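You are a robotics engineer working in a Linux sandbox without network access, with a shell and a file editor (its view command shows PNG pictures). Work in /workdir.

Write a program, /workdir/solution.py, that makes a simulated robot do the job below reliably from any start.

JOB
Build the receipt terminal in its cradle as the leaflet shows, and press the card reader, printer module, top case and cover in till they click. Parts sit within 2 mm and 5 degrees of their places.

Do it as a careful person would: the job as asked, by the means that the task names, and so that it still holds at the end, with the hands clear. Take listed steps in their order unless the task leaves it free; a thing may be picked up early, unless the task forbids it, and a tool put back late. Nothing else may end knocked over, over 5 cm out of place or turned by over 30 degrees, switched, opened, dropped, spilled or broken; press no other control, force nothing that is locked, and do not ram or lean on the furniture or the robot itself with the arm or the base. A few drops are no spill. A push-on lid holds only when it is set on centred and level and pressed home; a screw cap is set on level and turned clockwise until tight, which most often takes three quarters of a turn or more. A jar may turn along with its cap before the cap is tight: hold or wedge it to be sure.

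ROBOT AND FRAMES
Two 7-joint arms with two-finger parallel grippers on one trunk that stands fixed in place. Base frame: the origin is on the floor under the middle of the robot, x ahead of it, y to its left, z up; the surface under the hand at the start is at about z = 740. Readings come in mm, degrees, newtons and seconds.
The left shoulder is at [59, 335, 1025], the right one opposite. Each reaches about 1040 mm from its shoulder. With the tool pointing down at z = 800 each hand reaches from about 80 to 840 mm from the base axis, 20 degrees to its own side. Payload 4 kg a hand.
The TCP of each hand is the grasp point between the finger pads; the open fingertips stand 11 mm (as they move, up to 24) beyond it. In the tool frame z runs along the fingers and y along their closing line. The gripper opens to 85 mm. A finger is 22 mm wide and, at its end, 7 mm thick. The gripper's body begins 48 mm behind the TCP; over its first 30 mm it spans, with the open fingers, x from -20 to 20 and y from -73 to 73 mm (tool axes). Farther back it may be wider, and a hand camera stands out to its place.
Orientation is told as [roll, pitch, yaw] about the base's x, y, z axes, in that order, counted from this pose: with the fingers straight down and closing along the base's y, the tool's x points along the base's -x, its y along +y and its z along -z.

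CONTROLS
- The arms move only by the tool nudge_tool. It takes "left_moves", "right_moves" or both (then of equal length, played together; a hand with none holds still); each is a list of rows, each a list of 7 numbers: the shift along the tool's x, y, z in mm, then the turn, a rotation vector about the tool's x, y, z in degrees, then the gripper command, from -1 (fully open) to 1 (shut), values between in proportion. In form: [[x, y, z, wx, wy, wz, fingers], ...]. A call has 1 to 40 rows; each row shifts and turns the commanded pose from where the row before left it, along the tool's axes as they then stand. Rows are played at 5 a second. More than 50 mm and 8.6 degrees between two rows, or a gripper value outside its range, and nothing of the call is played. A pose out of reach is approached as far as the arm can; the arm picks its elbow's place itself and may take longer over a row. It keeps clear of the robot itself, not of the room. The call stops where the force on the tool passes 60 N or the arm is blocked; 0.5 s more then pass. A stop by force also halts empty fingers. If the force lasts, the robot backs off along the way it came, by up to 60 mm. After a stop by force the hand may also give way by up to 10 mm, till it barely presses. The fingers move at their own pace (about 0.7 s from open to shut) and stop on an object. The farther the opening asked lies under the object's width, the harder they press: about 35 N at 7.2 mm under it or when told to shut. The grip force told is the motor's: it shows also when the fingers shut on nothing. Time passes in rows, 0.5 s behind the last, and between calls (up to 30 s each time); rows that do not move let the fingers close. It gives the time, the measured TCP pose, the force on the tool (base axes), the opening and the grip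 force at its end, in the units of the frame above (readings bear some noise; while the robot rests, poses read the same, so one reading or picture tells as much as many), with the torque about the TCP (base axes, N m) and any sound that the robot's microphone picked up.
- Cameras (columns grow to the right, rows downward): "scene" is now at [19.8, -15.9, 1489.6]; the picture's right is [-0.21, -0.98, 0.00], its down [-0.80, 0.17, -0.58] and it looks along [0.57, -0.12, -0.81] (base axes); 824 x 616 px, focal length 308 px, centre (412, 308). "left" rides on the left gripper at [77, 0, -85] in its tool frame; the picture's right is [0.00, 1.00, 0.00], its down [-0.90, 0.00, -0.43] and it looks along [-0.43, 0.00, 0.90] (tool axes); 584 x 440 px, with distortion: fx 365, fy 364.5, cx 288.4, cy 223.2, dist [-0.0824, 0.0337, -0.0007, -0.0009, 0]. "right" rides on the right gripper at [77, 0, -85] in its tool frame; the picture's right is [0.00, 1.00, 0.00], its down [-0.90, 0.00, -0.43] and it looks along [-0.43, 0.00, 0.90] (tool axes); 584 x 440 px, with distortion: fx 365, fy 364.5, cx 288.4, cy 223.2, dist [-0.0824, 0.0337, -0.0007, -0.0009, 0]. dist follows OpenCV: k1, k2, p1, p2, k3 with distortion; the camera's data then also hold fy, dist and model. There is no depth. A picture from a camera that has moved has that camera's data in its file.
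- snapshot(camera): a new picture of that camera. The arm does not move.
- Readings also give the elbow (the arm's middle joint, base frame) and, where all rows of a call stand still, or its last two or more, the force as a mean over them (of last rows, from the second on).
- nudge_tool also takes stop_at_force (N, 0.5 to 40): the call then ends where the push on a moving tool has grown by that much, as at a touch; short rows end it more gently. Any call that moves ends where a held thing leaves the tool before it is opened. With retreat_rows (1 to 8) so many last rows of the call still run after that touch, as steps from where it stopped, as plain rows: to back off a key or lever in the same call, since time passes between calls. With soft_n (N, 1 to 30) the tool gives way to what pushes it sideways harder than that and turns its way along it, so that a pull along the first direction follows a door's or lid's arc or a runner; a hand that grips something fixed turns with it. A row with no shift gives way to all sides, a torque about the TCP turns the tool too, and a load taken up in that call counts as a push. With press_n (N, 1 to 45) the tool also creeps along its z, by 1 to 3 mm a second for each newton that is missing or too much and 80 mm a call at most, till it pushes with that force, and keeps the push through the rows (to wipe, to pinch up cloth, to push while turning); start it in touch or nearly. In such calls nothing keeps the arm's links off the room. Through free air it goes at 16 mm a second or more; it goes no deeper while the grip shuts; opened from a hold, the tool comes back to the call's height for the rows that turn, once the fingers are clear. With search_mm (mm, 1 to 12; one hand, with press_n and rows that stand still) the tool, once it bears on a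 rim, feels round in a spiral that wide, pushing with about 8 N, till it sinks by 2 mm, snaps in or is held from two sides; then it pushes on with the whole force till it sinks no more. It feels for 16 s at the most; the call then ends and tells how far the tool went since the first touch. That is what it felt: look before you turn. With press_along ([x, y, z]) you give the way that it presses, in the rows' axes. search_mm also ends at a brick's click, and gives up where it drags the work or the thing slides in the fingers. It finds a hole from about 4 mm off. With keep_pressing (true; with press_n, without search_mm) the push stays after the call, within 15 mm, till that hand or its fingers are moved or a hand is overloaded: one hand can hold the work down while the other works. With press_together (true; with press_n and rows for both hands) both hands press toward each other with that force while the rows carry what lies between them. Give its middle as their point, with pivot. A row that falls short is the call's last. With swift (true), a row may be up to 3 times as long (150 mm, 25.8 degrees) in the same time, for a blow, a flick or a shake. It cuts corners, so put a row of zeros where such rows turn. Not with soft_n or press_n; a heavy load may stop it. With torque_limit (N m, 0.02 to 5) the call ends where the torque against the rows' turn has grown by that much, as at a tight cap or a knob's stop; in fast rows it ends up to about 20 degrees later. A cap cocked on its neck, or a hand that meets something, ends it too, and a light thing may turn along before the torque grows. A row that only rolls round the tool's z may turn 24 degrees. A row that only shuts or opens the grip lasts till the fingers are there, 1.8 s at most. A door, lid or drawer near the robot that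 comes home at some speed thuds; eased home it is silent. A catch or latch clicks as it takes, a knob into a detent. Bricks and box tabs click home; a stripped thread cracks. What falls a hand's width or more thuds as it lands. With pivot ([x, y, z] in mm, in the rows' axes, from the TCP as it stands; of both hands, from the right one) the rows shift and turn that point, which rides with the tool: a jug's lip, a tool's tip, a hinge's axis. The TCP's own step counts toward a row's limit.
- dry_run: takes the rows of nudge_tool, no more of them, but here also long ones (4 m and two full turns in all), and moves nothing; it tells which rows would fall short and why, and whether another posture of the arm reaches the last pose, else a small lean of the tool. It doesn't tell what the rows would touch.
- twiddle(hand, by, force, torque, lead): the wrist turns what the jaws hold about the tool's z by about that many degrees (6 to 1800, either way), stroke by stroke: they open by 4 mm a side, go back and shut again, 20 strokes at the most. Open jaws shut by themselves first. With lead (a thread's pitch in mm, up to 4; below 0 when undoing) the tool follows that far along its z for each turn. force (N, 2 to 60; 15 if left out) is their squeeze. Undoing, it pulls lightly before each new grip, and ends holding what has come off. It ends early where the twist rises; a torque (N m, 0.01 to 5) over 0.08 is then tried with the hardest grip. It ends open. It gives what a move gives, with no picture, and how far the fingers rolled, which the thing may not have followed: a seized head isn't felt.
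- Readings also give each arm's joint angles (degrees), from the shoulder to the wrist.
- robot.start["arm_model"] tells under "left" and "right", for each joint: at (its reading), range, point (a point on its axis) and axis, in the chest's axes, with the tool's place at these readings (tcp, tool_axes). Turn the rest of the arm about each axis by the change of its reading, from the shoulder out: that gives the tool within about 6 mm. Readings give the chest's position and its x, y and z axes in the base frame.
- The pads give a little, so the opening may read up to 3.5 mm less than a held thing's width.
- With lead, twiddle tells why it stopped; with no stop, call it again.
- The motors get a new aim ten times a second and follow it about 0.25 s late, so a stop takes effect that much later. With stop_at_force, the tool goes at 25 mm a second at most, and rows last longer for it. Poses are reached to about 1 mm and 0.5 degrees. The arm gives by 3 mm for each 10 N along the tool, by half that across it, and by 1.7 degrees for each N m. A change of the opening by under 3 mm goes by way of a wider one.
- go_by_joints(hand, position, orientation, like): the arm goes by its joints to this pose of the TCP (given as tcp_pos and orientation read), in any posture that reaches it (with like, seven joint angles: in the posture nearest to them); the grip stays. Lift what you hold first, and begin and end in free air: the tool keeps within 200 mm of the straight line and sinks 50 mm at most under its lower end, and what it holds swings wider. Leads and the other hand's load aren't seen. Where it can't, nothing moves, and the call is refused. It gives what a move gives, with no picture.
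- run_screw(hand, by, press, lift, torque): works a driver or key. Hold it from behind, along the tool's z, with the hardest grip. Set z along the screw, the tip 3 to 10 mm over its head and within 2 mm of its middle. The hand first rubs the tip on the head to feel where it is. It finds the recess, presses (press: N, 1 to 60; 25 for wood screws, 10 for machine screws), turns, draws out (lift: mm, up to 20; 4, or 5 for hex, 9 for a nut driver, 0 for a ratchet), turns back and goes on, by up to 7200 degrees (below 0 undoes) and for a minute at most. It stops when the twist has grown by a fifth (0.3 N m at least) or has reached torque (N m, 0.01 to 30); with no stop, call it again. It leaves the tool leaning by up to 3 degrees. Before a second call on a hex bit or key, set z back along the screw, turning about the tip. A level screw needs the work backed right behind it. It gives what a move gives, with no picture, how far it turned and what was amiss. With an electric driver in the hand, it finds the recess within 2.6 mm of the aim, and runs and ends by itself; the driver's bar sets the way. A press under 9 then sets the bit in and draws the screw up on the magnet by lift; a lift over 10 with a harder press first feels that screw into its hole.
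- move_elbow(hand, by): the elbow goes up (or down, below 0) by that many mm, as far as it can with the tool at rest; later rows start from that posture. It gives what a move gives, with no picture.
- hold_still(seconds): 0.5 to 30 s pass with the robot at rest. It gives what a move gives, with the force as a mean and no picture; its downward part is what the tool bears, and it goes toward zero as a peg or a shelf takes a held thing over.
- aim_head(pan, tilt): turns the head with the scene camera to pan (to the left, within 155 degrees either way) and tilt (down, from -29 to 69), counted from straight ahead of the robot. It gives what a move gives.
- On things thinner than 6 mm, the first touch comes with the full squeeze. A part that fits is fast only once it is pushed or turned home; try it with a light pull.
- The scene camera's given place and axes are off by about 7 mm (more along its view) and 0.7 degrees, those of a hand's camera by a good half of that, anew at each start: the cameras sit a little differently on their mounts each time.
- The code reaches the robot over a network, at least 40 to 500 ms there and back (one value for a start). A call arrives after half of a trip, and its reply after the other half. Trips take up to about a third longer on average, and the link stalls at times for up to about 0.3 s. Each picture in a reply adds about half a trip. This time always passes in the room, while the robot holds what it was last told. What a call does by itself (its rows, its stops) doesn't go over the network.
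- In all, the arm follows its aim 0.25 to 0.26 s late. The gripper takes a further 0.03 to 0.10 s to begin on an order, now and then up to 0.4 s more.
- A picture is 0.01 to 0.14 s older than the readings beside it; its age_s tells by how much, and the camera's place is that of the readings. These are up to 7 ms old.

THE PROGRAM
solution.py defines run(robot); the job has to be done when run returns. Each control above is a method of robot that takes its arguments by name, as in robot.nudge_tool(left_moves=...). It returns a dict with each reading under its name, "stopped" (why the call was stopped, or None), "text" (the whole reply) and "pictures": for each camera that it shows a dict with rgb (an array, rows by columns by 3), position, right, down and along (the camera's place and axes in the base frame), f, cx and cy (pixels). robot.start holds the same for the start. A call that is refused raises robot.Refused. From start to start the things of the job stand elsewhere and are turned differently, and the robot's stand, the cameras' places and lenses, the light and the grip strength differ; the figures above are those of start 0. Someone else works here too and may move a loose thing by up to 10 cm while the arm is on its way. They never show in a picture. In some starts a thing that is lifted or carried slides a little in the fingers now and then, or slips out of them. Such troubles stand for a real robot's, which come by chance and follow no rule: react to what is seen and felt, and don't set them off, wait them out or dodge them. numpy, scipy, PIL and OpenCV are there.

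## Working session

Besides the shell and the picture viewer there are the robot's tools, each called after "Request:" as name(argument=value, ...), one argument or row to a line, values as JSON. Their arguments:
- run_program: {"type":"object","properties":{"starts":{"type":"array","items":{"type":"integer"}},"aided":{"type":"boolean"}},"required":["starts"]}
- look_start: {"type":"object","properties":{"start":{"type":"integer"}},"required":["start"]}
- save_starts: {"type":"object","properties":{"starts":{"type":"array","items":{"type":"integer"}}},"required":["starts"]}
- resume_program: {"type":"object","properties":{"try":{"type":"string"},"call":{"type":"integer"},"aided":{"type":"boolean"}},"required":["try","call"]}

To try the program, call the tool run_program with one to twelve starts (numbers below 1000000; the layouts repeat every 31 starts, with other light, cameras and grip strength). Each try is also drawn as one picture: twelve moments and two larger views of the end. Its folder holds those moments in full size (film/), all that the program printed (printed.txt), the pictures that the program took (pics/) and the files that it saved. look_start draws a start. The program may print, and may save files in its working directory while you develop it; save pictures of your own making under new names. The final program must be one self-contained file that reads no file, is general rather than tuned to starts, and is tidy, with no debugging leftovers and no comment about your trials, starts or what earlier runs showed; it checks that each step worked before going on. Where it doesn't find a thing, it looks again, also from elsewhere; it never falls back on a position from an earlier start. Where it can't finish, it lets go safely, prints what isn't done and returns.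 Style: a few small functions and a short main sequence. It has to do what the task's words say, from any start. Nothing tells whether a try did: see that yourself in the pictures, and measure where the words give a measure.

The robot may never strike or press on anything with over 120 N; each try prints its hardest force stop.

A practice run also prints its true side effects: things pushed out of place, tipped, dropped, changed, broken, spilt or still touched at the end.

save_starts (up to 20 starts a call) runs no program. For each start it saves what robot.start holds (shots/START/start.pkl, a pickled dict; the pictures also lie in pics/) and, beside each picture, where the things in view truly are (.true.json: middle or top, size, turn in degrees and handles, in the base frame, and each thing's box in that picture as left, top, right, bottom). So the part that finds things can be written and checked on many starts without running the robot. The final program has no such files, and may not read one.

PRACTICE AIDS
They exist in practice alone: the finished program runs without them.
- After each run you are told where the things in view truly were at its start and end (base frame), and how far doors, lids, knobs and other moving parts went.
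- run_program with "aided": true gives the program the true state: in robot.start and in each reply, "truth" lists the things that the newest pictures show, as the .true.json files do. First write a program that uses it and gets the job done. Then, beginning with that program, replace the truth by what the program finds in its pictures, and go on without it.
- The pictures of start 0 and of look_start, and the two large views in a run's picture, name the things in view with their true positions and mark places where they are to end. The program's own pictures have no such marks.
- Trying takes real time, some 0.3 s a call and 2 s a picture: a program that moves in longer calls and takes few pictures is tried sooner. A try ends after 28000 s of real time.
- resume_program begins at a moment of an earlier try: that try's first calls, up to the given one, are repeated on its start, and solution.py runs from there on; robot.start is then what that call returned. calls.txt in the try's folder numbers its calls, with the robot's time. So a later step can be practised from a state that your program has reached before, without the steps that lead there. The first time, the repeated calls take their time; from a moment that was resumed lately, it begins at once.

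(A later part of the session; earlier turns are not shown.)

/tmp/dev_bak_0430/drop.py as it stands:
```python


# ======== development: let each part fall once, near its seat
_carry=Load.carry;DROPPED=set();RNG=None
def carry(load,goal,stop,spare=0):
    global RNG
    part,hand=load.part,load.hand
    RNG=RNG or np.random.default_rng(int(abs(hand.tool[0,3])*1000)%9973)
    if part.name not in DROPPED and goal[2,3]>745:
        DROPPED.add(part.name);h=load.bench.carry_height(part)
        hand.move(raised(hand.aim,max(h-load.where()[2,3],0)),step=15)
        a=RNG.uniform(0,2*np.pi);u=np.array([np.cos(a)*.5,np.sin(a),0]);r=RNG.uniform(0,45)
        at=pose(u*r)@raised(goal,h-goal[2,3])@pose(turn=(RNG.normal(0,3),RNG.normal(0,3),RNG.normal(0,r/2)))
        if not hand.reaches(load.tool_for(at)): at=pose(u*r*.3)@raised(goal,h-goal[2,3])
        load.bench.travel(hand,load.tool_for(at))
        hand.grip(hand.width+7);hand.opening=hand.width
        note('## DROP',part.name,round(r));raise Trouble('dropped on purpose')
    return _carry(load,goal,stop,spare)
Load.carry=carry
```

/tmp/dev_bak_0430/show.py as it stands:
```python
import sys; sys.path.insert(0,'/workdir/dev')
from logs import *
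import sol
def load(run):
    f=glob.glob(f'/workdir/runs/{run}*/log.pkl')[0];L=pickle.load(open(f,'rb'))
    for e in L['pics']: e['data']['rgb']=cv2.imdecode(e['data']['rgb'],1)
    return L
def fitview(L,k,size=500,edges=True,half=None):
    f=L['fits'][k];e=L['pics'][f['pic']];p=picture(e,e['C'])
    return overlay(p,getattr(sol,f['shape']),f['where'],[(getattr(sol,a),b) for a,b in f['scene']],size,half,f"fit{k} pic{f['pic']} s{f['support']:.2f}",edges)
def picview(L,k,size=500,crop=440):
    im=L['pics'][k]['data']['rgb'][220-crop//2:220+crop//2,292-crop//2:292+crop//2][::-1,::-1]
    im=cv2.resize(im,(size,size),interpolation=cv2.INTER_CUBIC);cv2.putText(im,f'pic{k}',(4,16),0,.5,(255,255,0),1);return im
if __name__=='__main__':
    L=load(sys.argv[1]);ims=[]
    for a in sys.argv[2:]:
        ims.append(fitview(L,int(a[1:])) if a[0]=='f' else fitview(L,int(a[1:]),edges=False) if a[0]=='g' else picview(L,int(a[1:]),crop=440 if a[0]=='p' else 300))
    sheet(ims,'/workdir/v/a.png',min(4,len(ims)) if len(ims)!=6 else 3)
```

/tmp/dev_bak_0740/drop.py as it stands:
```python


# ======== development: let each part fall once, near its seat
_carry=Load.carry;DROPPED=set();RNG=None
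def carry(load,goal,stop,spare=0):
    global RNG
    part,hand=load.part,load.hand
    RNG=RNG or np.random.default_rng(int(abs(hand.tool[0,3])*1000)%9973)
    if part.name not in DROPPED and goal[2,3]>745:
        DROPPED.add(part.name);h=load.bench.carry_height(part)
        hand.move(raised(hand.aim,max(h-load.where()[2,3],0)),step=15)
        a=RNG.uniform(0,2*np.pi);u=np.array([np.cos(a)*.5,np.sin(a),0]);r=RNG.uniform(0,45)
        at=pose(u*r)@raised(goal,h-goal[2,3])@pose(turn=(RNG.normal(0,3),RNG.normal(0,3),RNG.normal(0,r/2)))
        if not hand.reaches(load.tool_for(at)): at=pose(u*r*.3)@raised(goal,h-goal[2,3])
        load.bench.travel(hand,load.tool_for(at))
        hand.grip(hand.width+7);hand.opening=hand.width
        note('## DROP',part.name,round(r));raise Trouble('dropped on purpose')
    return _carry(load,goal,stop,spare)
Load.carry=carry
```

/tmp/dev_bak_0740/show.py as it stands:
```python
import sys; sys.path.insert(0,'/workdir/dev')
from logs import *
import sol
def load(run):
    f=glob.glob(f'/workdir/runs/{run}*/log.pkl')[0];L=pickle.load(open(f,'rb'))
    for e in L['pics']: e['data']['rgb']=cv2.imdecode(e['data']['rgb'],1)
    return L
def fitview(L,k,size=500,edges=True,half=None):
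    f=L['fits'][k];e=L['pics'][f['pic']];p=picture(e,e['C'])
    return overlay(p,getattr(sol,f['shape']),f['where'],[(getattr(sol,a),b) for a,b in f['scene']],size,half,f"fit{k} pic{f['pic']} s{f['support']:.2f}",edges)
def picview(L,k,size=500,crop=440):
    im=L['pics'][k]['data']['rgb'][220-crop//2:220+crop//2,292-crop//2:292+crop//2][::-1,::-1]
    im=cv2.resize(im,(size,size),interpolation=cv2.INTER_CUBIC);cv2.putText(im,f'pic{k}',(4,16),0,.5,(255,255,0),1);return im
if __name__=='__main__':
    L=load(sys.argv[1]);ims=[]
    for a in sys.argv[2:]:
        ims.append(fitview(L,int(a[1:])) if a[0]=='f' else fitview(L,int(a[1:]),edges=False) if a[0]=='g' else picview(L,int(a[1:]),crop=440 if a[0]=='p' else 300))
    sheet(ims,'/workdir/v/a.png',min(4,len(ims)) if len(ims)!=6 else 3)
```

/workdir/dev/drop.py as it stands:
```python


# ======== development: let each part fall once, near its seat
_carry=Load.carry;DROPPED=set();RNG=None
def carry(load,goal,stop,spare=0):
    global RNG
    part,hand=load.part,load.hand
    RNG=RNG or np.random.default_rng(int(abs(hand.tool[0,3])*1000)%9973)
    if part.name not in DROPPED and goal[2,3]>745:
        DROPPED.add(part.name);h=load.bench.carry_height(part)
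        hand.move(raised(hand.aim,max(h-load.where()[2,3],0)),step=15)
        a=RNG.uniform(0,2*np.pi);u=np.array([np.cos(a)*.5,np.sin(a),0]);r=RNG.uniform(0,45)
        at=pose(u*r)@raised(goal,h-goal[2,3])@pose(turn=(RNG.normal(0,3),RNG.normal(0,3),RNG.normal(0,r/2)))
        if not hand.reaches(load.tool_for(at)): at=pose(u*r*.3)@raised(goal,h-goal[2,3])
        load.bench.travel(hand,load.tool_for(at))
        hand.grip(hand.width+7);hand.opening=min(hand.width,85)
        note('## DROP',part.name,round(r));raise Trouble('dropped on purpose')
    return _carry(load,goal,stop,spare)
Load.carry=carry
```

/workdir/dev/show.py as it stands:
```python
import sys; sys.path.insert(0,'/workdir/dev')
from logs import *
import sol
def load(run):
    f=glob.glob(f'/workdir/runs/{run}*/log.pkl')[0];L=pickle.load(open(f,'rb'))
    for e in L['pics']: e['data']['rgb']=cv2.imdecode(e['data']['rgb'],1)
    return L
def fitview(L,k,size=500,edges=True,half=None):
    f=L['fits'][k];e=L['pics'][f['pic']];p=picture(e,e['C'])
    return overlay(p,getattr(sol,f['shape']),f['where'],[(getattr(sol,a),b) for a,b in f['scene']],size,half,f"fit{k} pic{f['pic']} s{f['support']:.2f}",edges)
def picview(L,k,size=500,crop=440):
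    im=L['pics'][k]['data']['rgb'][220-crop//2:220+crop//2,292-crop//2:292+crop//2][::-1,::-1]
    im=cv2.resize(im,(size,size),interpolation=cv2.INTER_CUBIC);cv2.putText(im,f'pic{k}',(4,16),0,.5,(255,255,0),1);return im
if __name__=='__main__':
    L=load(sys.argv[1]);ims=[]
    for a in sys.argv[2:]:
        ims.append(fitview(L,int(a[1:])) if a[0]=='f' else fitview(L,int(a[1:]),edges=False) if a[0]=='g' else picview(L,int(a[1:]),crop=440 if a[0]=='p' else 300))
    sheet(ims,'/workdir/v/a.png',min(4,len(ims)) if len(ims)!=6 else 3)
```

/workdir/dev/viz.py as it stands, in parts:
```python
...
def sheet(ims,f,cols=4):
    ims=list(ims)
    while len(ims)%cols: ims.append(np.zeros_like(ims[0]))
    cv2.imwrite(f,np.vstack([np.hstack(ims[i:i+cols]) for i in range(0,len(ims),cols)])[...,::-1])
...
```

Request:
run_program(
  starts=[123,124,125,126,127,128],
)

```text
start 123: the program ran to its end; ended at 2495 s after 1063 calls; force stops 0; side effects: tm top is still touched; picture: runs/036_start123/film.png
truly, at the start (base frame, mm): green battery middle [514.0, 217.0, 749.0], turned -179.0 degrees; main board middle [589.0, 119.0, 757.0], turned -81.0 degrees; keypad middle [395.0, -118.0, 746.0], turned -89.0 degrees; display middle [562.0, -480.0, 745.0], turned 172.0 degrees; small paper roll middle [642.0, 272.0, 755.0], turned -28.0 degrees; card reader middle [390.0, 23.0, 745.0], turned -119.0 degrees; terminal printer module middle [649.0, 27.0, 756.0], turned 3.0 degrees; top case middle [553.0, -349.0, 756.0], turned -88.0 degrees; printer cover middle [688.0, -268.0, 757.0], turned 96.0 degrees; board rest middle [589.0, 119.0, 747.0], turned 7.0 degrees; bottom case middle [595.0, -90.0, 765.0], turned -90.0 degrees; roll rest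 middle [700.0, 180.0, 744.0], turned 0.0 degrees
truly, at the end (base frame, mm): main board middle [558.0, -89.0, 773.0], turned -90.0 degrees; keypad middle [526.0, -90.0, 782.0], turned -90.0 degrees; display middle [591.0, -89.0, 781.0], turned -90.0 degrees; small paper roll middle [642.0, 272.0, 755.0], turned -28.0 degrees; card reader middle [516.0, -90.0, 756.0], turned -90.0 degrees; terminal printer module middle [664.0, -89.0, 767.0], turned -90.0 degrees; top case middle [404.0, 443.0, 935.0], turned 130.0 degrees; printer cover middle [688.0, -268.0, 757.0], turned 96.0 degrees; module nest middle [555.0, -625.0, 750.0], turned -86.0 degrees; bare printer module middle [678.0, -670.0, 756.0], turned 82.0 degrees; board rest middle [589.0, 119.0, 747.0], turned 7.0 degrees; bottom case middle [594.0, -89.0, 765.0], turned -90.0 degrees
Starting again: dropped on purpose.
Starting again: dropped on purpose.
Starting again: dropped on purpose.
Starting again: dropped on purpose.
Starting again: dropped on purpose.
Starting again: the keypad is not in the fingers.
Starting again: dropped on purpose.
Starting again: dropped on purpose.
Starting again: the fingers met something at the top case.
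Stopped: the top case is not to be seen. Not done: top case, paper roll, cover.

start 124: the program ran to its end; ended at 2218 s after 1029 calls; force stops 0; side effects: none; picture: runs/036_start124/film.png
truly, at the start (base frame, mm): green battery middle [438.0, 71.0, 749.0], turned 37.0 degrees; main board middle [570.0, 7.0, 757.0], turned -119.0 degrees; keypad middle [566.0, -259.0, 746.0], turned 152.0 degrees; display middle [375.0, -122.0, 745.0], turned 62.0 degrees; small paper roll middle [643.0, 256.0, 755.0], turned -47.0 degrees; card reader middle [497.0, 155.0, 745.0], turned 96.0 degrees; terminal printer module middle [714.0, 22.0, 756.0], turned -99.0 degrees; top case middle [539.0, -406.0, 756.0], turned -30.0 degrees; printer cover middle [701.0, -300.0, 757.0], turned -114.0 degrees; bottom case middle [595.0, -140.0, 765.0], turned -90.0 degrees; board rest middle [570.0, 7.0, 747.0], turned -31.0 degrees; roll rest middle [700.0, 130.0, 744.0], turned 0.0 degrees; yellow display cloth middle [815.0, 315.0, 754.0]
truly, at the end (base frame, mm): keypad middle [526.0, -139.0, 782.0], turned -90.0 degrees; display middle [591.0, -139.0, 781.0], turned 90.0 degrees; small paper roll middle [673.0, -138.0, 770.0], turned 90.0 degrees; top case middle [559.0, -139.0, 786.0], turned -90.0 degrees; printer cover middle [664.0, -139.0, 788.0], turned -90.0 degrees; module nest middle [555.0, -675.0, 750.0], turned -86.0 degrees; bottom case middle [594.0, -139.0, 765.0], turned -90.0 degrees; bare printer module middle [678.0, -720.0, 756.0], turned 82.0 degrees
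Starting again: dropped on purpose.
Starting again: dropped on purpose.
Starting again: dropped on purpose.
Starting again: the main board has slipped out.
Starting again: dropped on purpose.
Starting again: dropped on purpose.
Starting again: dropped on purpose.
Starting again: dropped on purpose.
Starting again: dropped on purpose.
Starting again: dropped on purpose.
The terminal is built.

start 125: the program ran to its end; ended at 1586 s after 592 calls; force stops 0; side effects: none; picture: runs/036_start125/film.png
truly, at the start (base frame, mm): green battery middle [456.0, -43.0, 749.0], turned 139.0 degrees; main board middle [495.0, 106.0, 757.0], turned -112.0 degrees; keypad middle [463.0, -245.0, 746.0], turned 124.0 degrees; display middle [624.0, -226.0, 745.0], turned 108.0 degrees; small paper roll middle [638.0, 1.0, 755.0], turned 170.0 degrees; card reader middle [779.0, 21.0, 745.0], turned -33.0 degrees; terminal printer module middle [633.0, 261.0, 756.0], turned 28.0 degrees; top case middle [640.0, -374.0, 756.0], turned 106.0 degrees; printer cover middle [738.0, -212.0, 757.0], turned -85.0 degrees; board rest middle [495.0, 106.0, 747.0], turned -24.0 degrees; bottom case middle [645.0, -90.0, 765.0], turned -90.0 degrees; roll rest middle [750.0, 180.0, 744.0], turned 0.0 degrees
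truly, at the end (base frame, mm): green battery middle [629.0, -90.0, 760.0], turned -90.0 degrees; main board middle [598.0, -146.0, 763.0], turned -90.0 degrees; keypad middle [463.0, -245.0, 746.0], turned 124.0 degrees; display middle [624.0, -226.0, 745.0], turned 108.0 degrees; small paper roll middle [638.0, 1.0, 755.0], turned 170.0 degrees; card reader middle [567.0, -90.0, 756.0], turned -91.0 degrees; terminal printer module middle [633.0, 261.0, 756.0], turned 28.0 degrees; top case middle [640.0, -374.0, 756.0], turned 106.0 degrees; printer cover middle [738.0, -212.0, 757.0], turned -85.0 degrees; module nest middle [605.0, -625.0, 750.0], turned -86.0 degrees; board rest middle [495.0, 106.0, 747.0], turned -24.0 degrees
Starting again: the card reader has slipped out.
Starting again: dropped on purpose.
Starting again: the fingers met something at the card reader.
Starting again: dropped on purpose.
Starting again: dropped on purpose.
Starting again: the fingers met something at the main board.
Starting again: the fingers met something at the main board.
Starting again: the fingers met something at the main board.
Starting again: the fingers met something at the main board.
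Starting again: the fingers met something at the main board.
Starting again: the fingers met something at the main board.
Starting again: the fingers met something at the main board.
Starting again: the fingers met something at the main board.
Starting again: the fingers met something at the main board.
Starting again: the fingers met something at the main board.
Starting again: the fingers met something at the main board.
Stopped: the main board did not go in. Not done: main board, printer module, keypad, display, top case, paper roll, cover.

start 126: the program ran to its end; ended at 1472 s after 719 calls; force stops 0; side effects: none; picture: runs/036_start126/film.png
truly, at the start (base frame, mm): green battery middle [387.0, 108.0, 749.0], turned -121.0 degrees; main board middle [567.0, 237.0, 757.0], turned -81.0 degrees; keypad middle [727.0, -230.0, 746.0], turned -4.0 degrees; display middle [557.0, -64.0, 745.0], turned -17.0 degrees; small paper roll middle [683.0, 265.0, 755.0], turned -117.0 degrees; card reader middle [641.0, 159.0, 745.0], turned -84.0 degrees; terminal printer module middle [771.0, 219.0, 756.0], turned 138.0 degrees; top case middle [449.0, -220.0, 756.0], turned 139.0 degrees; printer cover middle [677.0, -81.0, 757.0], turned -99.0 degrees; roll rest middle [750.0, 330.0, 744.0], turned 0.0 degrees; bottom case middle [645.0, 60.0, 765.0], turned -90.0 degrees; module nest middle [605.0, -475.0, 750.0], turned -86.0 degrees; yellow display cloth middle [865.0, 515.0, 754.0]
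truly, at the end (base frame, mm): main board middle [609.0, 59.0, 773.0], turned -90.0 degrees; keypad middle [576.0, 59.0, 782.0], turned -90.0 degrees; display middle [641.0, 59.0, 781.0], turned -90.0 degrees; small paper roll middle [683.0, 265.0, 755.0], turned -117.0 degrees; terminal printer module middle [714.0, 60.0, 767.0], turned -90.0 degrees; top case middle [609.0, 45.0, 791.0], turned -90.0 degrees; printer cover middle [677.0, -81.0, 757.0], turned -99.0 degrees; bottom case middle [644.0, 60.0, 765.0], turned -90.0 degrees; board rest middle [567.0, 237.0, 747.0], turned 7.0 degrees; roll rest middle [750.0, 330.0, 744.0], turned 0.0 degrees; terminal leaflet middle [945.0, 65.0, 873.0], turned -89.0 degrees; pink display cloth middle [895.0, -260.0, 759.0]
Starting again: dropped on purpose.
Starting again: dropped on purpose.
Starting again: dropped on purpose.
Starting again: dropped on purpose.
Starting again: the keypad has slipped out.
Starting again: the display has slipped out.
Starting again: dropped on purpose.
Stopped: -1.0047058823529413 is not a number from -1 to 1. Not done: top case, paper roll, cover.
The hands are not parked: -1.0047058823529413 is not a number from -1 to 1.

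start 127: the program ran to its end; ended at 2318 s after 1069 calls; force stops 0; side effects: none; picture: runs/036_start127/film.png
truly, at the start (base frame, mm): green battery middle [420.0, 70.0, 749.0], turned 24.0 degrees; main board middle [550.0, 90.0, 757.0], turned -84.0 degrees; keypad middle [379.0, -149.0, 746.0], turned 19.0 degrees; display middle [557.0, -235.0, 745.0], turned -75.0 degrees; small paper roll middle [716.0, 68.0, 755.0], turned 41.0 degrees; card reader middle [751.0, -183.0, 745.0], turned -22.0 degrees; terminal printer module middle [414.0, -47.0, 756.0], turned -126.0 degrees; top case middle [457.0, -357.0, 756.0], turned -103.0 degrees; printer cover middle [654.0, -322.0, 757.0], turned -101.0 degrees; board rest middle [550.0, 90.0, 747.0], turned 4.0 degrees; bottom case middle [595.0, -90.0, 765.0], turned -90.0 degrees; roll rest middle [700.0, 180.0, 744.0], turned 0.0 degrees; terminal leaflet middle [897.0, -78.0, 873.0], turned -89.0 degrees
truly, at the end (base frame, mm): keypad middle [526.0, -90.0, 782.0], turned -90.0 degrees; display middle [591.0, -89.0, 781.0], turned -90.0 degrees; small paper roll middle [673.0, -90.0, 770.0], turned -90.0 degrees; top case middle [559.0, -90.0, 786.0], turned -90.0 degrees; printer cover middle [664.0, -90.0, 788.0], turned -90.0 degrees; module nest middle [555.0, -625.0, 750.0], turned -86.0 degrees; bare printer module middle [678.0, -670.0, 756.0], turned 82.0 degrees; board rest middle [550.0, 90.0, 747.0], turned 4.0 degrees; bottom case middle [595.0, -90.0, 765.0], turned -90.0 degrees
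Starting again: the card reader has slipped out.
Starting again: the card reader has slipped out.
Starting again: the card reader does not lie in the fingers as it should.
Starting again: the card reader does not lie in the fingers as it should.
Starting again: dropped on purpose.
Starting again: dropped on purpose.
Starting again: dropped on purpose.
Starting again: dropped on purpose.
Starting again: dropped on purpose.
Starting again: dropped on purpose.
Starting again: the top case is not where it was.
Starting again: dropped on purpose.
Starting again: dropped on purpose.
The terminal is built.

start 128: the program ran to its end; ended at 2479 s after 1015 calls; force stops 0; side effects: none; picture: runs/036_start128/film.png
truly, at the start (base frame, mm): green battery middle [566.0, 150.0, 749.0], turned 110.0 degrees; main board middle [616.0, 234.0, 757.0], turned -87.0 degrees; keypad middle [650.0, -148.0, 746.0], turned -97.0 degrees; display middle [476.0, 32.0, 745.0], turned -178.0 degrees; small paper roll middle [743.0, 360.0, 755.0], turned 56.0 degrees; card reader middle [511.0, 259.0, 745.0], turned 37.0 degrees; terminal printer module middle [774.0, 134.0, 756.0], turned -166.0 degrees; top case middle [449.0, -126.0, 756.0], turned 98.0 degrees; printer cover middle [760.0, -131.0, 757.0], turned 61.0 degrees; bottom case middle [645.0, 10.0, 765.0], turned -90.0 degrees; roll rest middle [750.0, 280.0, 744.0], turned 0.0 degrees; module nest middle [605.0, -525.0, 750.0], turned -86.0 degrees
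truly, at the end (base frame, mm): keypad middle [577.0, 10.0, 782.0], turned -90.0 degrees; display middle [642.0, 11.0, 781.0], turned -90.0 degrees; top case middle [610.0, 10.0, 786.0], turned -90.0 degrees; printer cover middle [715.0, 10.0, 788.0], turned -90.0 degrees; module nest middle [605.0, -525.0, 750.0], turned -86.0 degrees; board rest middle [616.0, 234.0, 747.0], turned 1.0 degrees; bare printer module middle [728.0, -570.0, 756.0], turned 82.0 degrees; roll rest middle [750.0, 280.0, 744.0], turned 0.0 degrees
Starting again: dropped on purpose.
Starting again: dropped on purpose.
Starting again: dropped on purpose.
Starting again: dropped on purpose.
Starting again: dropped on purpose.
Starting again: dropped on purpose.
Starting again: dropped on purpose.
Starting again: dropped on purpose.
Starting again: dropped on purpose.
The terminal is built.
```

```bash
cd /workdir; sed -i 's/hand.opening=hand.width/hand.opening=min(hand.width,85)/' dev/drop.py; sed -n '/DROP top case/,$p' runs/036_start123/trace.txt | cut -c1-190 | grep -v '^   fit' | head -70; echo; sed -n '/DROP main board/,$p' runs/036_start125/trace.txt | cut -c1-190 | grep -E '^##|askew |stop_a|^level' | head -70
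```

```text
## DROP top case 37
## Starting again: dropped on purpose.
747 r 7 582.4 -46.1 868.5 | -0.5 0.3 -126.4 F 0.3 0.0 0.3 w 85.2  
749 pic 159 right [582.3 -45.8 868.7] F [0.05, -0.18, 0.03]
750 r 15 552.3 -55.8 868.8 | -0.2 0.0 -6.6 F 0.2 0.9 -0.2 w 85.2  
752 pic 160 right [552.6 -56.7 868.8] F [0.09, -0.11, -0.25]
close top case [572.13 -65.88 740.     0.     0.   178.06] 0.0
753 r 8 551.6 -13.8 932.9 | -0.1 -0.1 -66.9 F 0.1 0.1 -0.1 w 85.2  
755 pic 161 right [551.4 -13.8 932.5] F [0.22, -0.06, 0.0]
756 r 23 590.2 -102.4 932.8 | -0.3 -0.1 113.2 F -0.4 0.5 -0.3 w 85.2  
758 pic 162 right [ 590.3 -102.4  933. ] F [0.23, 0.01, 0.05]
   askewno 8 pics 159
askew top case [562.03  49.4  743.75   0.03  -2.65  -0.46] 0.47
level [561.37  49.82 740.     0.     0.    -0.45] 0.37
759 r 11 400.6 -437.9 959.2 | 0.2 -0.1 113.5 F 0.1 0.2 -0.6 w 85.2  
760 l 12 572.5 35.1 869.0 | -0.2 -0.2 125.3 F -0.1 0.6 0.3 w 84.7  
762 pic 163 left [572.4  35.1 868.6] F [-0.24, 0.24, -0.02]
763 l 15 543.4 48.2 867.4 | 0.1 0.0 5.4 F -0.1 0.4 0.7 w 84.7  
765 pic 164 left [543.4  48.2 867.7] F [-0.04, 0.07, -0.3]
close top case [561.33  50.08 740.     0.     0.     0.06] 0.35
766 l 8 541.5 6.4 932.2 | 0.4 0.2 65.7 F 0.0 -0.2 -0.5 w 84.7  
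768 pic 165 left [541.4   6.4 932.5] F [0.08, -0.24, 0.03]
769 l 23 581.6 92.3 932.7 | 0.2 0.0 -114.6 F 0.3 0.4 -1.2 w 84.7  
771 pic 166 left [581.6  92.3 932.8] F [0.11, -0.11, -0.11]
   askewno 9 pics 163
askew top case [561.97  49.17 743.2   -0.98  -2.56  -0.48] 0.47
level [561.41  50.1  740.     0.     0.     0.23] 0.37
772 l 29 419.8 339.9 1005.1 | -0.1 0.0 15.1 F 0.6 0.8 -0.3 w 84.7  
774 pic 167 left [ 419.9  339.9 1005.1] F [0.1, -0.11, 0.06]
775 l 6 648.6 331.1 1003.4 | 0.0 0.1 15.2 F -0.2 -0.5 0.3 w 84.7  
777 pic 168 left [ 648.3  331.  1003.6] F [-0.05, -0.03, -0.01]
778 l 6 651.2 108.3 1006.1 | 0.1 0.0 0.0 F -0.3 0.4 -0.2 w 84.7  
780 pic 169 left [ 650.8  108.4 1005.4] F [-0.28, -0.11, 0.02]
781 l 6 418.1 113.4 1005.2 | -0.1 -0.2 0.0 F 0.3 0.3 -0.6 w 84.7  
782 l 1 421.0 109.4 1004.1 | 0.0 0.1 0.0 F -0.3 -0.9 -0.6 w 84.7  
784 pic 170 left [ 420.9  109.4 1004.2] F [0.01, 0.11, 0.46]
785 l 10 400.1 436.3 960.8 | -0.1 0.0 39.5 F -0.4 -1.5 0.3 w 84.7  
786 l 1 400.8 440.7 959.3 | 0.3 0.3 40.4 F 0.2 -0.2 -0.1 w 84.7  
787 r 29 421.3 -340.2 1006.7 | -0.1 -0.1 -15.1 F -1.0 0.6 -0.3 w 85.2  
789 pic 171 right [ 421.2 -340.1 1006.5] F [0.36, 0.22, -0.17]
790 r 6 650.0 -329.7 1005.2 | 0.0 0.3 -14.7 F 0.4 -0.1 0.3 w 85.2  
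792 pic 172 right [ 650.1 -329.6 1005.2] F [-0.03, 0.02, 0.01]
793 r 6 649.5 -110.9 1002.9 | -0.4 -0.2 -0.1 F -1.5 -0.8 0.0 w 85.2  
795 pic 173 right [ 649.1 -110.8 1003.4] F [-0.04, -0.02, 0.2]
796 r 6 419.7 -109.2 1007.0 | 0.2 0.2 0.0 F -0.9 0.0 -0.5 w 85.2  
798 pic 174 right [ 419.7 -109.2 1007.2] F [-0.14, 0.22, -0.09]
spotted top case [497.62  49.68 740.     0.     0.   179.04] 0.34
799 r 10 399.6 -440.8 959.5 | 0.1 0.3 -39.8 F -0.6 0.0 0.0 w 85.2  
800 l 11 508.3 36.8 871.0 | -0.1 -0.6 122.3 F -0.5 -0.9 -0.1 w 84.7  
801 l 1 507.9 35.6 868.3 | 0.1 0.5 122.1 F 0.5 -0.3 -0.8 w 84.7  
803 pic 175 left [507.9  35.6 868.2] F [0.03, 0.17, 0.1]
804 l 16 481.8 50.6 867.4 | 0.0 0.2 1.7 F 0.7 0.3 -0.1 w 84.7  
806 pic 176 left [481.7  50.5 867.4] F [-0.14, 0.0, 0.22]
close top case [496.94  50.35 740.     0.     0.   179.3 ] 0.28
807 l 8 475.4 5.9 931.9 | -0.1 0.0 62.1 F 0.0 0.1 0.0 w 84.7  
809 pic 177 left [475.2   6.3 932.3] F [0.0, -0.06, -0.12]
810 l 23 520.5 92.7 932.3 | -0.2 -0.1 -118.1 F 0.8 -0.1 0.2 w 84.7  
812 pic 178 left [520.5  92.6 932.3] F [0.13, -0.14, -0.01]
   askewno 10 pics 175
askew top case [562.07  49.29 743.41  -0.88  -2.55  -0.73] 0.44
level [561.61  49.9  740.     0.     0.    -0.  ] 0.36
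813 l 15 570.9 34.5 869.3 | -0.1 -0.1 125.5 F 0.3 -1.4 0.2 w 84.7  
815 pic 179 left [570.6  34.2 869.8] F [0.01, -0.03, 0.06]
816 l 16 543.8 48.2 869.9 | -0.1 -0.1 5.1 F -0.6 -0.1 -0.2 w 84.7  
818 pic 180 left [543.9  48.1 869.6] F [0.14, -0.01, 0.05]
close top case [561.52  50.36 740.     0.     0.     0.15] 0.34
819 l 8 541.9 6.3 932.5 | -0.3 0.0 65.2 F 0.8 -0.6 0.1 w 84.7  
821 pic 181 left [541.7   6.9 932. ] F [-0.2, -0.03, 0.04]
822 l 23 582.2 93.2 932.9 | -0.2 -0.1 -114.6 F 0.3 0.9 0.4 w 84.7  
824 pic 182 left [582.1  93.1 933.2] F [0.12, 0.14, -0.17]

## DROP main board 34
## Starting again: dropped on purpose.
askew main board [ 599.02 -146.94  760.01   44.07   -0.76   -0.81] 0.75
level [ 598.41 -148.09  754.      0.      0.     -1.69] 0.45
## plan main board right 456 Grip [-38.   -2.5   3.5] 2 [-46.   1.   0.] [-46.   0.   0.] [395.1   -7.58 759.9   44.08  -0.43   0.  ]
377 r 29 stop_a=6 562.3 -108.7 798.9 | 46.3 -0.1 177.9 F -0.1 1.1 -0.1 w 11.2 FORCE 
## Starting again: the fingers met something at the main board.
askew main board [ 598.93 -147.28  760.24   44.22   -0.75   -0.89] 0.76
level [ 598.65 -148.44  754.      0.      0.     -2.15] 0.44
## plan main board right 445 Grip [-38.   -2.5   3.5] 2 [-46.   1.   0.] [-46.   0.   0.] [395.1   -7.57 759.91  44.22  -0.38   0.  ]
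398 r 29 stop_a=6 561.4 -109.7 798.8 | 45.9 -0.1 178.2 F -0.1 0.1 0.8 w 11.6 FORCE 
## Starting again: the fingers met something at the main board.
askew main board [ 598.87 -147.35  759.85   44.27   -0.61   -0.87] 0.76
level [ 598.57 -148.45  754.      0.      0.     -2.26] 0.44
## plan main board right 483 Grip [-38.   -6.    3.5] 2 [-45.   9.   0.] [-45.   9.   0.] [395.09  -7.57 759.8   44.27  -0.26   0.  ]
419 r 30 stop_a=6 564.9 -108.8 800.0 | 46.2 -5.2 173.0 F -0.2 0.2 -0.1 w 10.9 FORCE 
## Starting again: the fingers met something at the main board.
askew main board [ 599.05 -147.17  760.14   44.19   -0.66   -0.81] 0.77
level [ 598.8  -148.25  754.      0.      0.     -2.19] 0.44
## plan main board right 478 Grip [-38.   -2.5   3.5] 2 [-46.   1.   0.] [-46.   0.   0.] [395.09  -7.57 759.85  44.19  -0.34   0.  ]
439 r 29 stop_a=6 562.7 -109.6 800.0 | 46.3 -0.3 178.0 F 0.1 -0.2 -0.5 w 11.3 FORCE 
## Starting again: the fingers met something at the main board.
askew main board [ 599.02 -147.43  759.7    43.74   -0.58   -0.79] 0.78
level [ 598.74 -148.66  754.      0.      0.     -2.1 ] 0.45
## plan main board right 541 Grip [-38.   -6.    3.5] 2 [-46.   9.   0.] [-46.   9.   0.] [395.09  -7.59 759.62  43.74  -0.26   0.  ]
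460 r 30 stop_a=6 566.5 -110.6 801.2 | 46.4 -5.1 173.3 F 1.1 -1.4 0.5 w 10.9 FORCE 
## Starting again: the fingers met something at the main board.
askew main board [ 598.87 -147.57  759.89   43.99   -0.7    -0.75] 0.76
level [ 598.53 -148.65  754.      0.      0.     -2.08] 0.44
## plan main board right 535 Grip [-38.   -6.    3.5] 2 [-46.   9.   0.] [-46.   9.   0.] [395.1   -7.58 759.84  43.99  -0.39   0.  ]
480 r 31 stop_a=6 563.3 -116.6 791.6 | 46.3 -5.6 173.2 F 0.1 1.4 -0.6 w 10.7 FORCE 
## Starting again: the fingers met something at the main board.
askew main board [ 599.12 -146.63  760.5    46.62   -1.08   -1.74] 0.73
level [ 598.77 -147.93  754.      0.      0.     -2.71] 0.43
## plan main board right 389 Grip [-0.  -2.5  3.5] 2 [-40. -31.   0.] [-39. -33.   0.] [395.09  -7.47 760.67  46.63  -0.33   0.  ]
501 r 28 stop_a=6 587.3 -118.1 794.7 | 47.5 21.3 -160.1 F -0.3 0.2 2.0 w 10.4 FORCE 
## Starting again: the fingers met something at the main board.
askew main board [ 599.19 -145.55  761.57   49.61   -1.82   -2.62] 0.72
level [ 598.94 -146.62  754.      0.      0.     -3.87] 0.42
## plan main board right 355 Grip [-0.  -2.5  3.5] 2 [-40. -14.   0.] [-40. -16.   0.] [395.08  -7.35 761.29  49.5    0.     0.  ]
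523 r 28 stop_a=6 594.4 -120.0 793.0 | 41.7 11.2 -173.4 F -0.1 0.9 -0.8 w 14.5 FORCE 
## Starting again: the fingers met something at the main board.
askew main board [ 599.07 -144.78  761.51   49.81   -1.13   -1.72] 0.72
level [ 598.85 -146.22  754.      0.      0.     -3.12] 0.41
## plan main board right 352 Grip [-0.  -2.5  3.5] 2 [-40. -15.   0.] [-40. -16.   0.] [395.08  -7.35 761.29  49.5    0.     0.  ]
547 r 29 stop_a=6 593.2 -121.2 796.3 | 41.0 11.7 -172.5 F -0.9 -0.1 0.6 w 13.9 FORCE 
## Starting again: the fingers met something at the main board.
askew main board [ 598.95 -143.54  762.47   50.87   -1.43   -1.76] 0.72
level [ 598.83 -143.62  754.      0.      0.     -3.4 ] 0.4
## plan main board right 338 Grip [-0.  -6.   3.5] 2 [-39. -14.   0.] [-40. -16.   0.] [395.08  -7.35 761.29  49.5    0.     0.  ]
567 r 30 stop_a=6 593.3 -122.1 789.3 | 39.4 11.7 -172.5 F 1.6 2.3 -1.5 w 17.4 FORCE 
## Starting again: the fingers met something at the main board.
askew main board [ 598.43 -146.14  761.15   48.09   -0.11    0.74] 0.73
level [ 597.78 -147.41  754.      0.      0.     -0.28] 0.42
## plan main board right 386 Grip [-0.  -6.   3.5] 2 [-41. -17.   0.] [-41. -16.   0.] [395.1   -7.41 761.27  48.09  -0.44   0.  ]
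588 r 30 stop_a=6 591.0 -119.3 793.0 | 42.8 11.4 -170.0 F -0.2 1.2 0.2 w 14.5 FORCE 
## Starting again: the fingers met something at the main board.
## Stopped: the main board did not go in. Not done: main board, printer module, keypad, display, top case, paper roll, cover.
```

```bash
cd /workdir; sed -n '/DROP top case/,$p' runs/036_start123/trace.txt | cut -c1-190 | grep -v '^   fit' | grep -n -E '^##|askew |^spotted' ; sed -n '/DROP top case/,$p' runs/036_start123/trace.txt | cut -c1-190 | sed -n '/## plan top/,$p' | head -24; grep -n 'askewno' runs/036_start125/trace.txt | tail -3; python - <<'EOF'
import sys;sys.path.insert(0,'/workdir/dev')
from show import *
L=load('036_start123');M=load('036_start125')
k=M['askew'][-1]['pics']
ims=[picview(L,k) for k in (163,164,165,166)]+[picview(M,i) for i in k]
sheet(ims,'/workdir/v/a.png',4)
EOF
```

```text
1:## DROP top case 37
2:## Starting again: dropped on purpose.
13:askew top case [562.03  49.4  743.75   0.03  -2.65  -0.46] 0.47
26:askew top case [561.97  49.17 743.2   -0.98  -2.56  -0.48] 0.47
47:spotted top case [497.62  49.68 740.     0.     0.   179.04] 0.34
60:askew top case [562.07  49.29 743.41  -0.88  -2.55  -0.73] 0.44
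72:askew top case [562.08  49.19 743.31  -1.46  -2.45  -0.57] 0.46
86:askew top case [562.07  49.44 743.74  -0.33  -2.45  -0.34] 0.48
99:askew top case [562.    49.05 743.08  -1.75  -2.37  -0.54] 0.46
121:spotted top case [498.04  51.06 740.     0.     0.   179.59] 0.35
134:askew top case [562.16  49.36 743.23  -0.44  -2.58  -0.66] 0.44
146:askew top case [561.97  49.16 743.22  -1.45  -2.42  -0.54] 0.45
148:## plan top case left 10 Grip [-7  0 18] 1 [-1. -2.  0.] [ 0. -0.  0.] [344.71  -9.98 740.     0.     0.     0.  ]
153:## Starting again: the fingers met something at the top case.
165:askew top case [ 604.07   17.36  817.47  -92.31   47.71 -137.81] 0.28
184:spotted top case [432.19 304.06 740.     0.     0.   -74.74] 0.18
197:askew top case [ 633.62   22.94  817.77    6.52 -109.39  -17.84] 0.11
210:askew top case [ 735.32 -196.19  833.92  -36.75 -128.61   29.91] 0.21
232:spotted top case [434.76 303.76 740.     0.     0.   -75.07] 0.18
243:askew top case [ 728.72 -154.53  818.86   -4.56 -122.64    4.36] 0.14
255:askew top case [557.78 -90.93 767.45  -1.39   0.6    0.59] -0.0
280:spotted top case [667.48  73.34 740.    -0.    -0.   -90.17] 0.21
295:## Stopped: the top case is not to be seen. Not done: top case, paper roll, cover.
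## plan top case left 10 Grip [-7  0 18] 1 [-1. -2.  0.] [ 0. -0.  0.] [344.71  -9.98 740.     0.     0.     0.  ]
906 l 31 553.8 51.2 849.2 | -1.2 -2.4 -0.5 F -0.3 -0.2 -0.1 w 84.7  
908 pic 207 left [553.7  50.9 849.2] F [0.16, -0.02, -0.05]
   fit 255 pic 207 TOP_CASE [ 0.49  0.25 -0.08  0.59 -0.54 -0.  ] s 0.5
909 l 2 552.1 50.8 811.5 | -0.9 -2.9 -0.6 F 0.6 0.1 0.0 w 84.7  
910 l 20 stop_a=6 553.7 49.2 780.5 | -1.0 -2.9 -0.6 F -1.5 0.1 0.6 w 85.7 FORCE 
## Starting again: the fingers met something at the top case.
912 l 7 554.0 49.5 851.0 | -1.0 -2.9 -0.6 F 0.4 -0.5 -0.8 w 85.7  
914 l 16 572.1 35.6 868.3 | 0.1 0.0 125.4 F 0.9 -1.1 -1.2 w 85.7  
916 pic 208 left [571.9  35.6 868.6] F [0.08, -0.03, -0.32]
917 l 15 544.3 48.4 869.6 | -0.1 -0.2 5.4 F 0.4 -1.5 -1.6 w 85.7  
919 pic 209 left [544.1  48.1 869.1] F [-0.01, -0.42, -0.64]
   fit 256 pic 208 TOP_CASE [8.28 0.98 0.   0.   0.   5.88] s 0.07
   fit 257 pic 208 TOP_CASE [-3.69  0.98  0.    0.    0.   -0.51] s 0.03
   fit 258 pic 208 TOP_CASE [ 0.27  0.77  0.    0.    0.   -0.71] s 0.03
close top case [565.34  48.64 740.     0.     0.   178.98] 0.0
920 l 8 542.4 6.0 931.8 | 0.0 0.0 65.4 F -1.0 -0.2 -0.8 w 85.7  
922 pic 210 left [542.5   5.9 931.9] F [-0.03, 0.01, -0.8]
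923 l 23 580.8 93.3 931.0 | 0.0 0.0 -114.4 F 0.2 -0.2 0.1 w 85.7  
925 pic 211 left [580.8  93.2 931.1] F [-0.02, -0.03, -0.44]
   askewno 16 pics 208
askew top case [ 604.07   17.36  817.47  -92.31   47.71 -137.81] 0.28
   fit 259 pic 208 TOP_CASE [ 1.39 -1.8   0.    0.    0.    1.46] s 0.02
   fit 260 pic 208 TOP_CASE [-1.6  -1.24  0.    0.    0.    1.65] s 0.03
642:   askewno 12 pics 122
671:   askewno 13 pics 127
696:   askewno 14 pics 132
```

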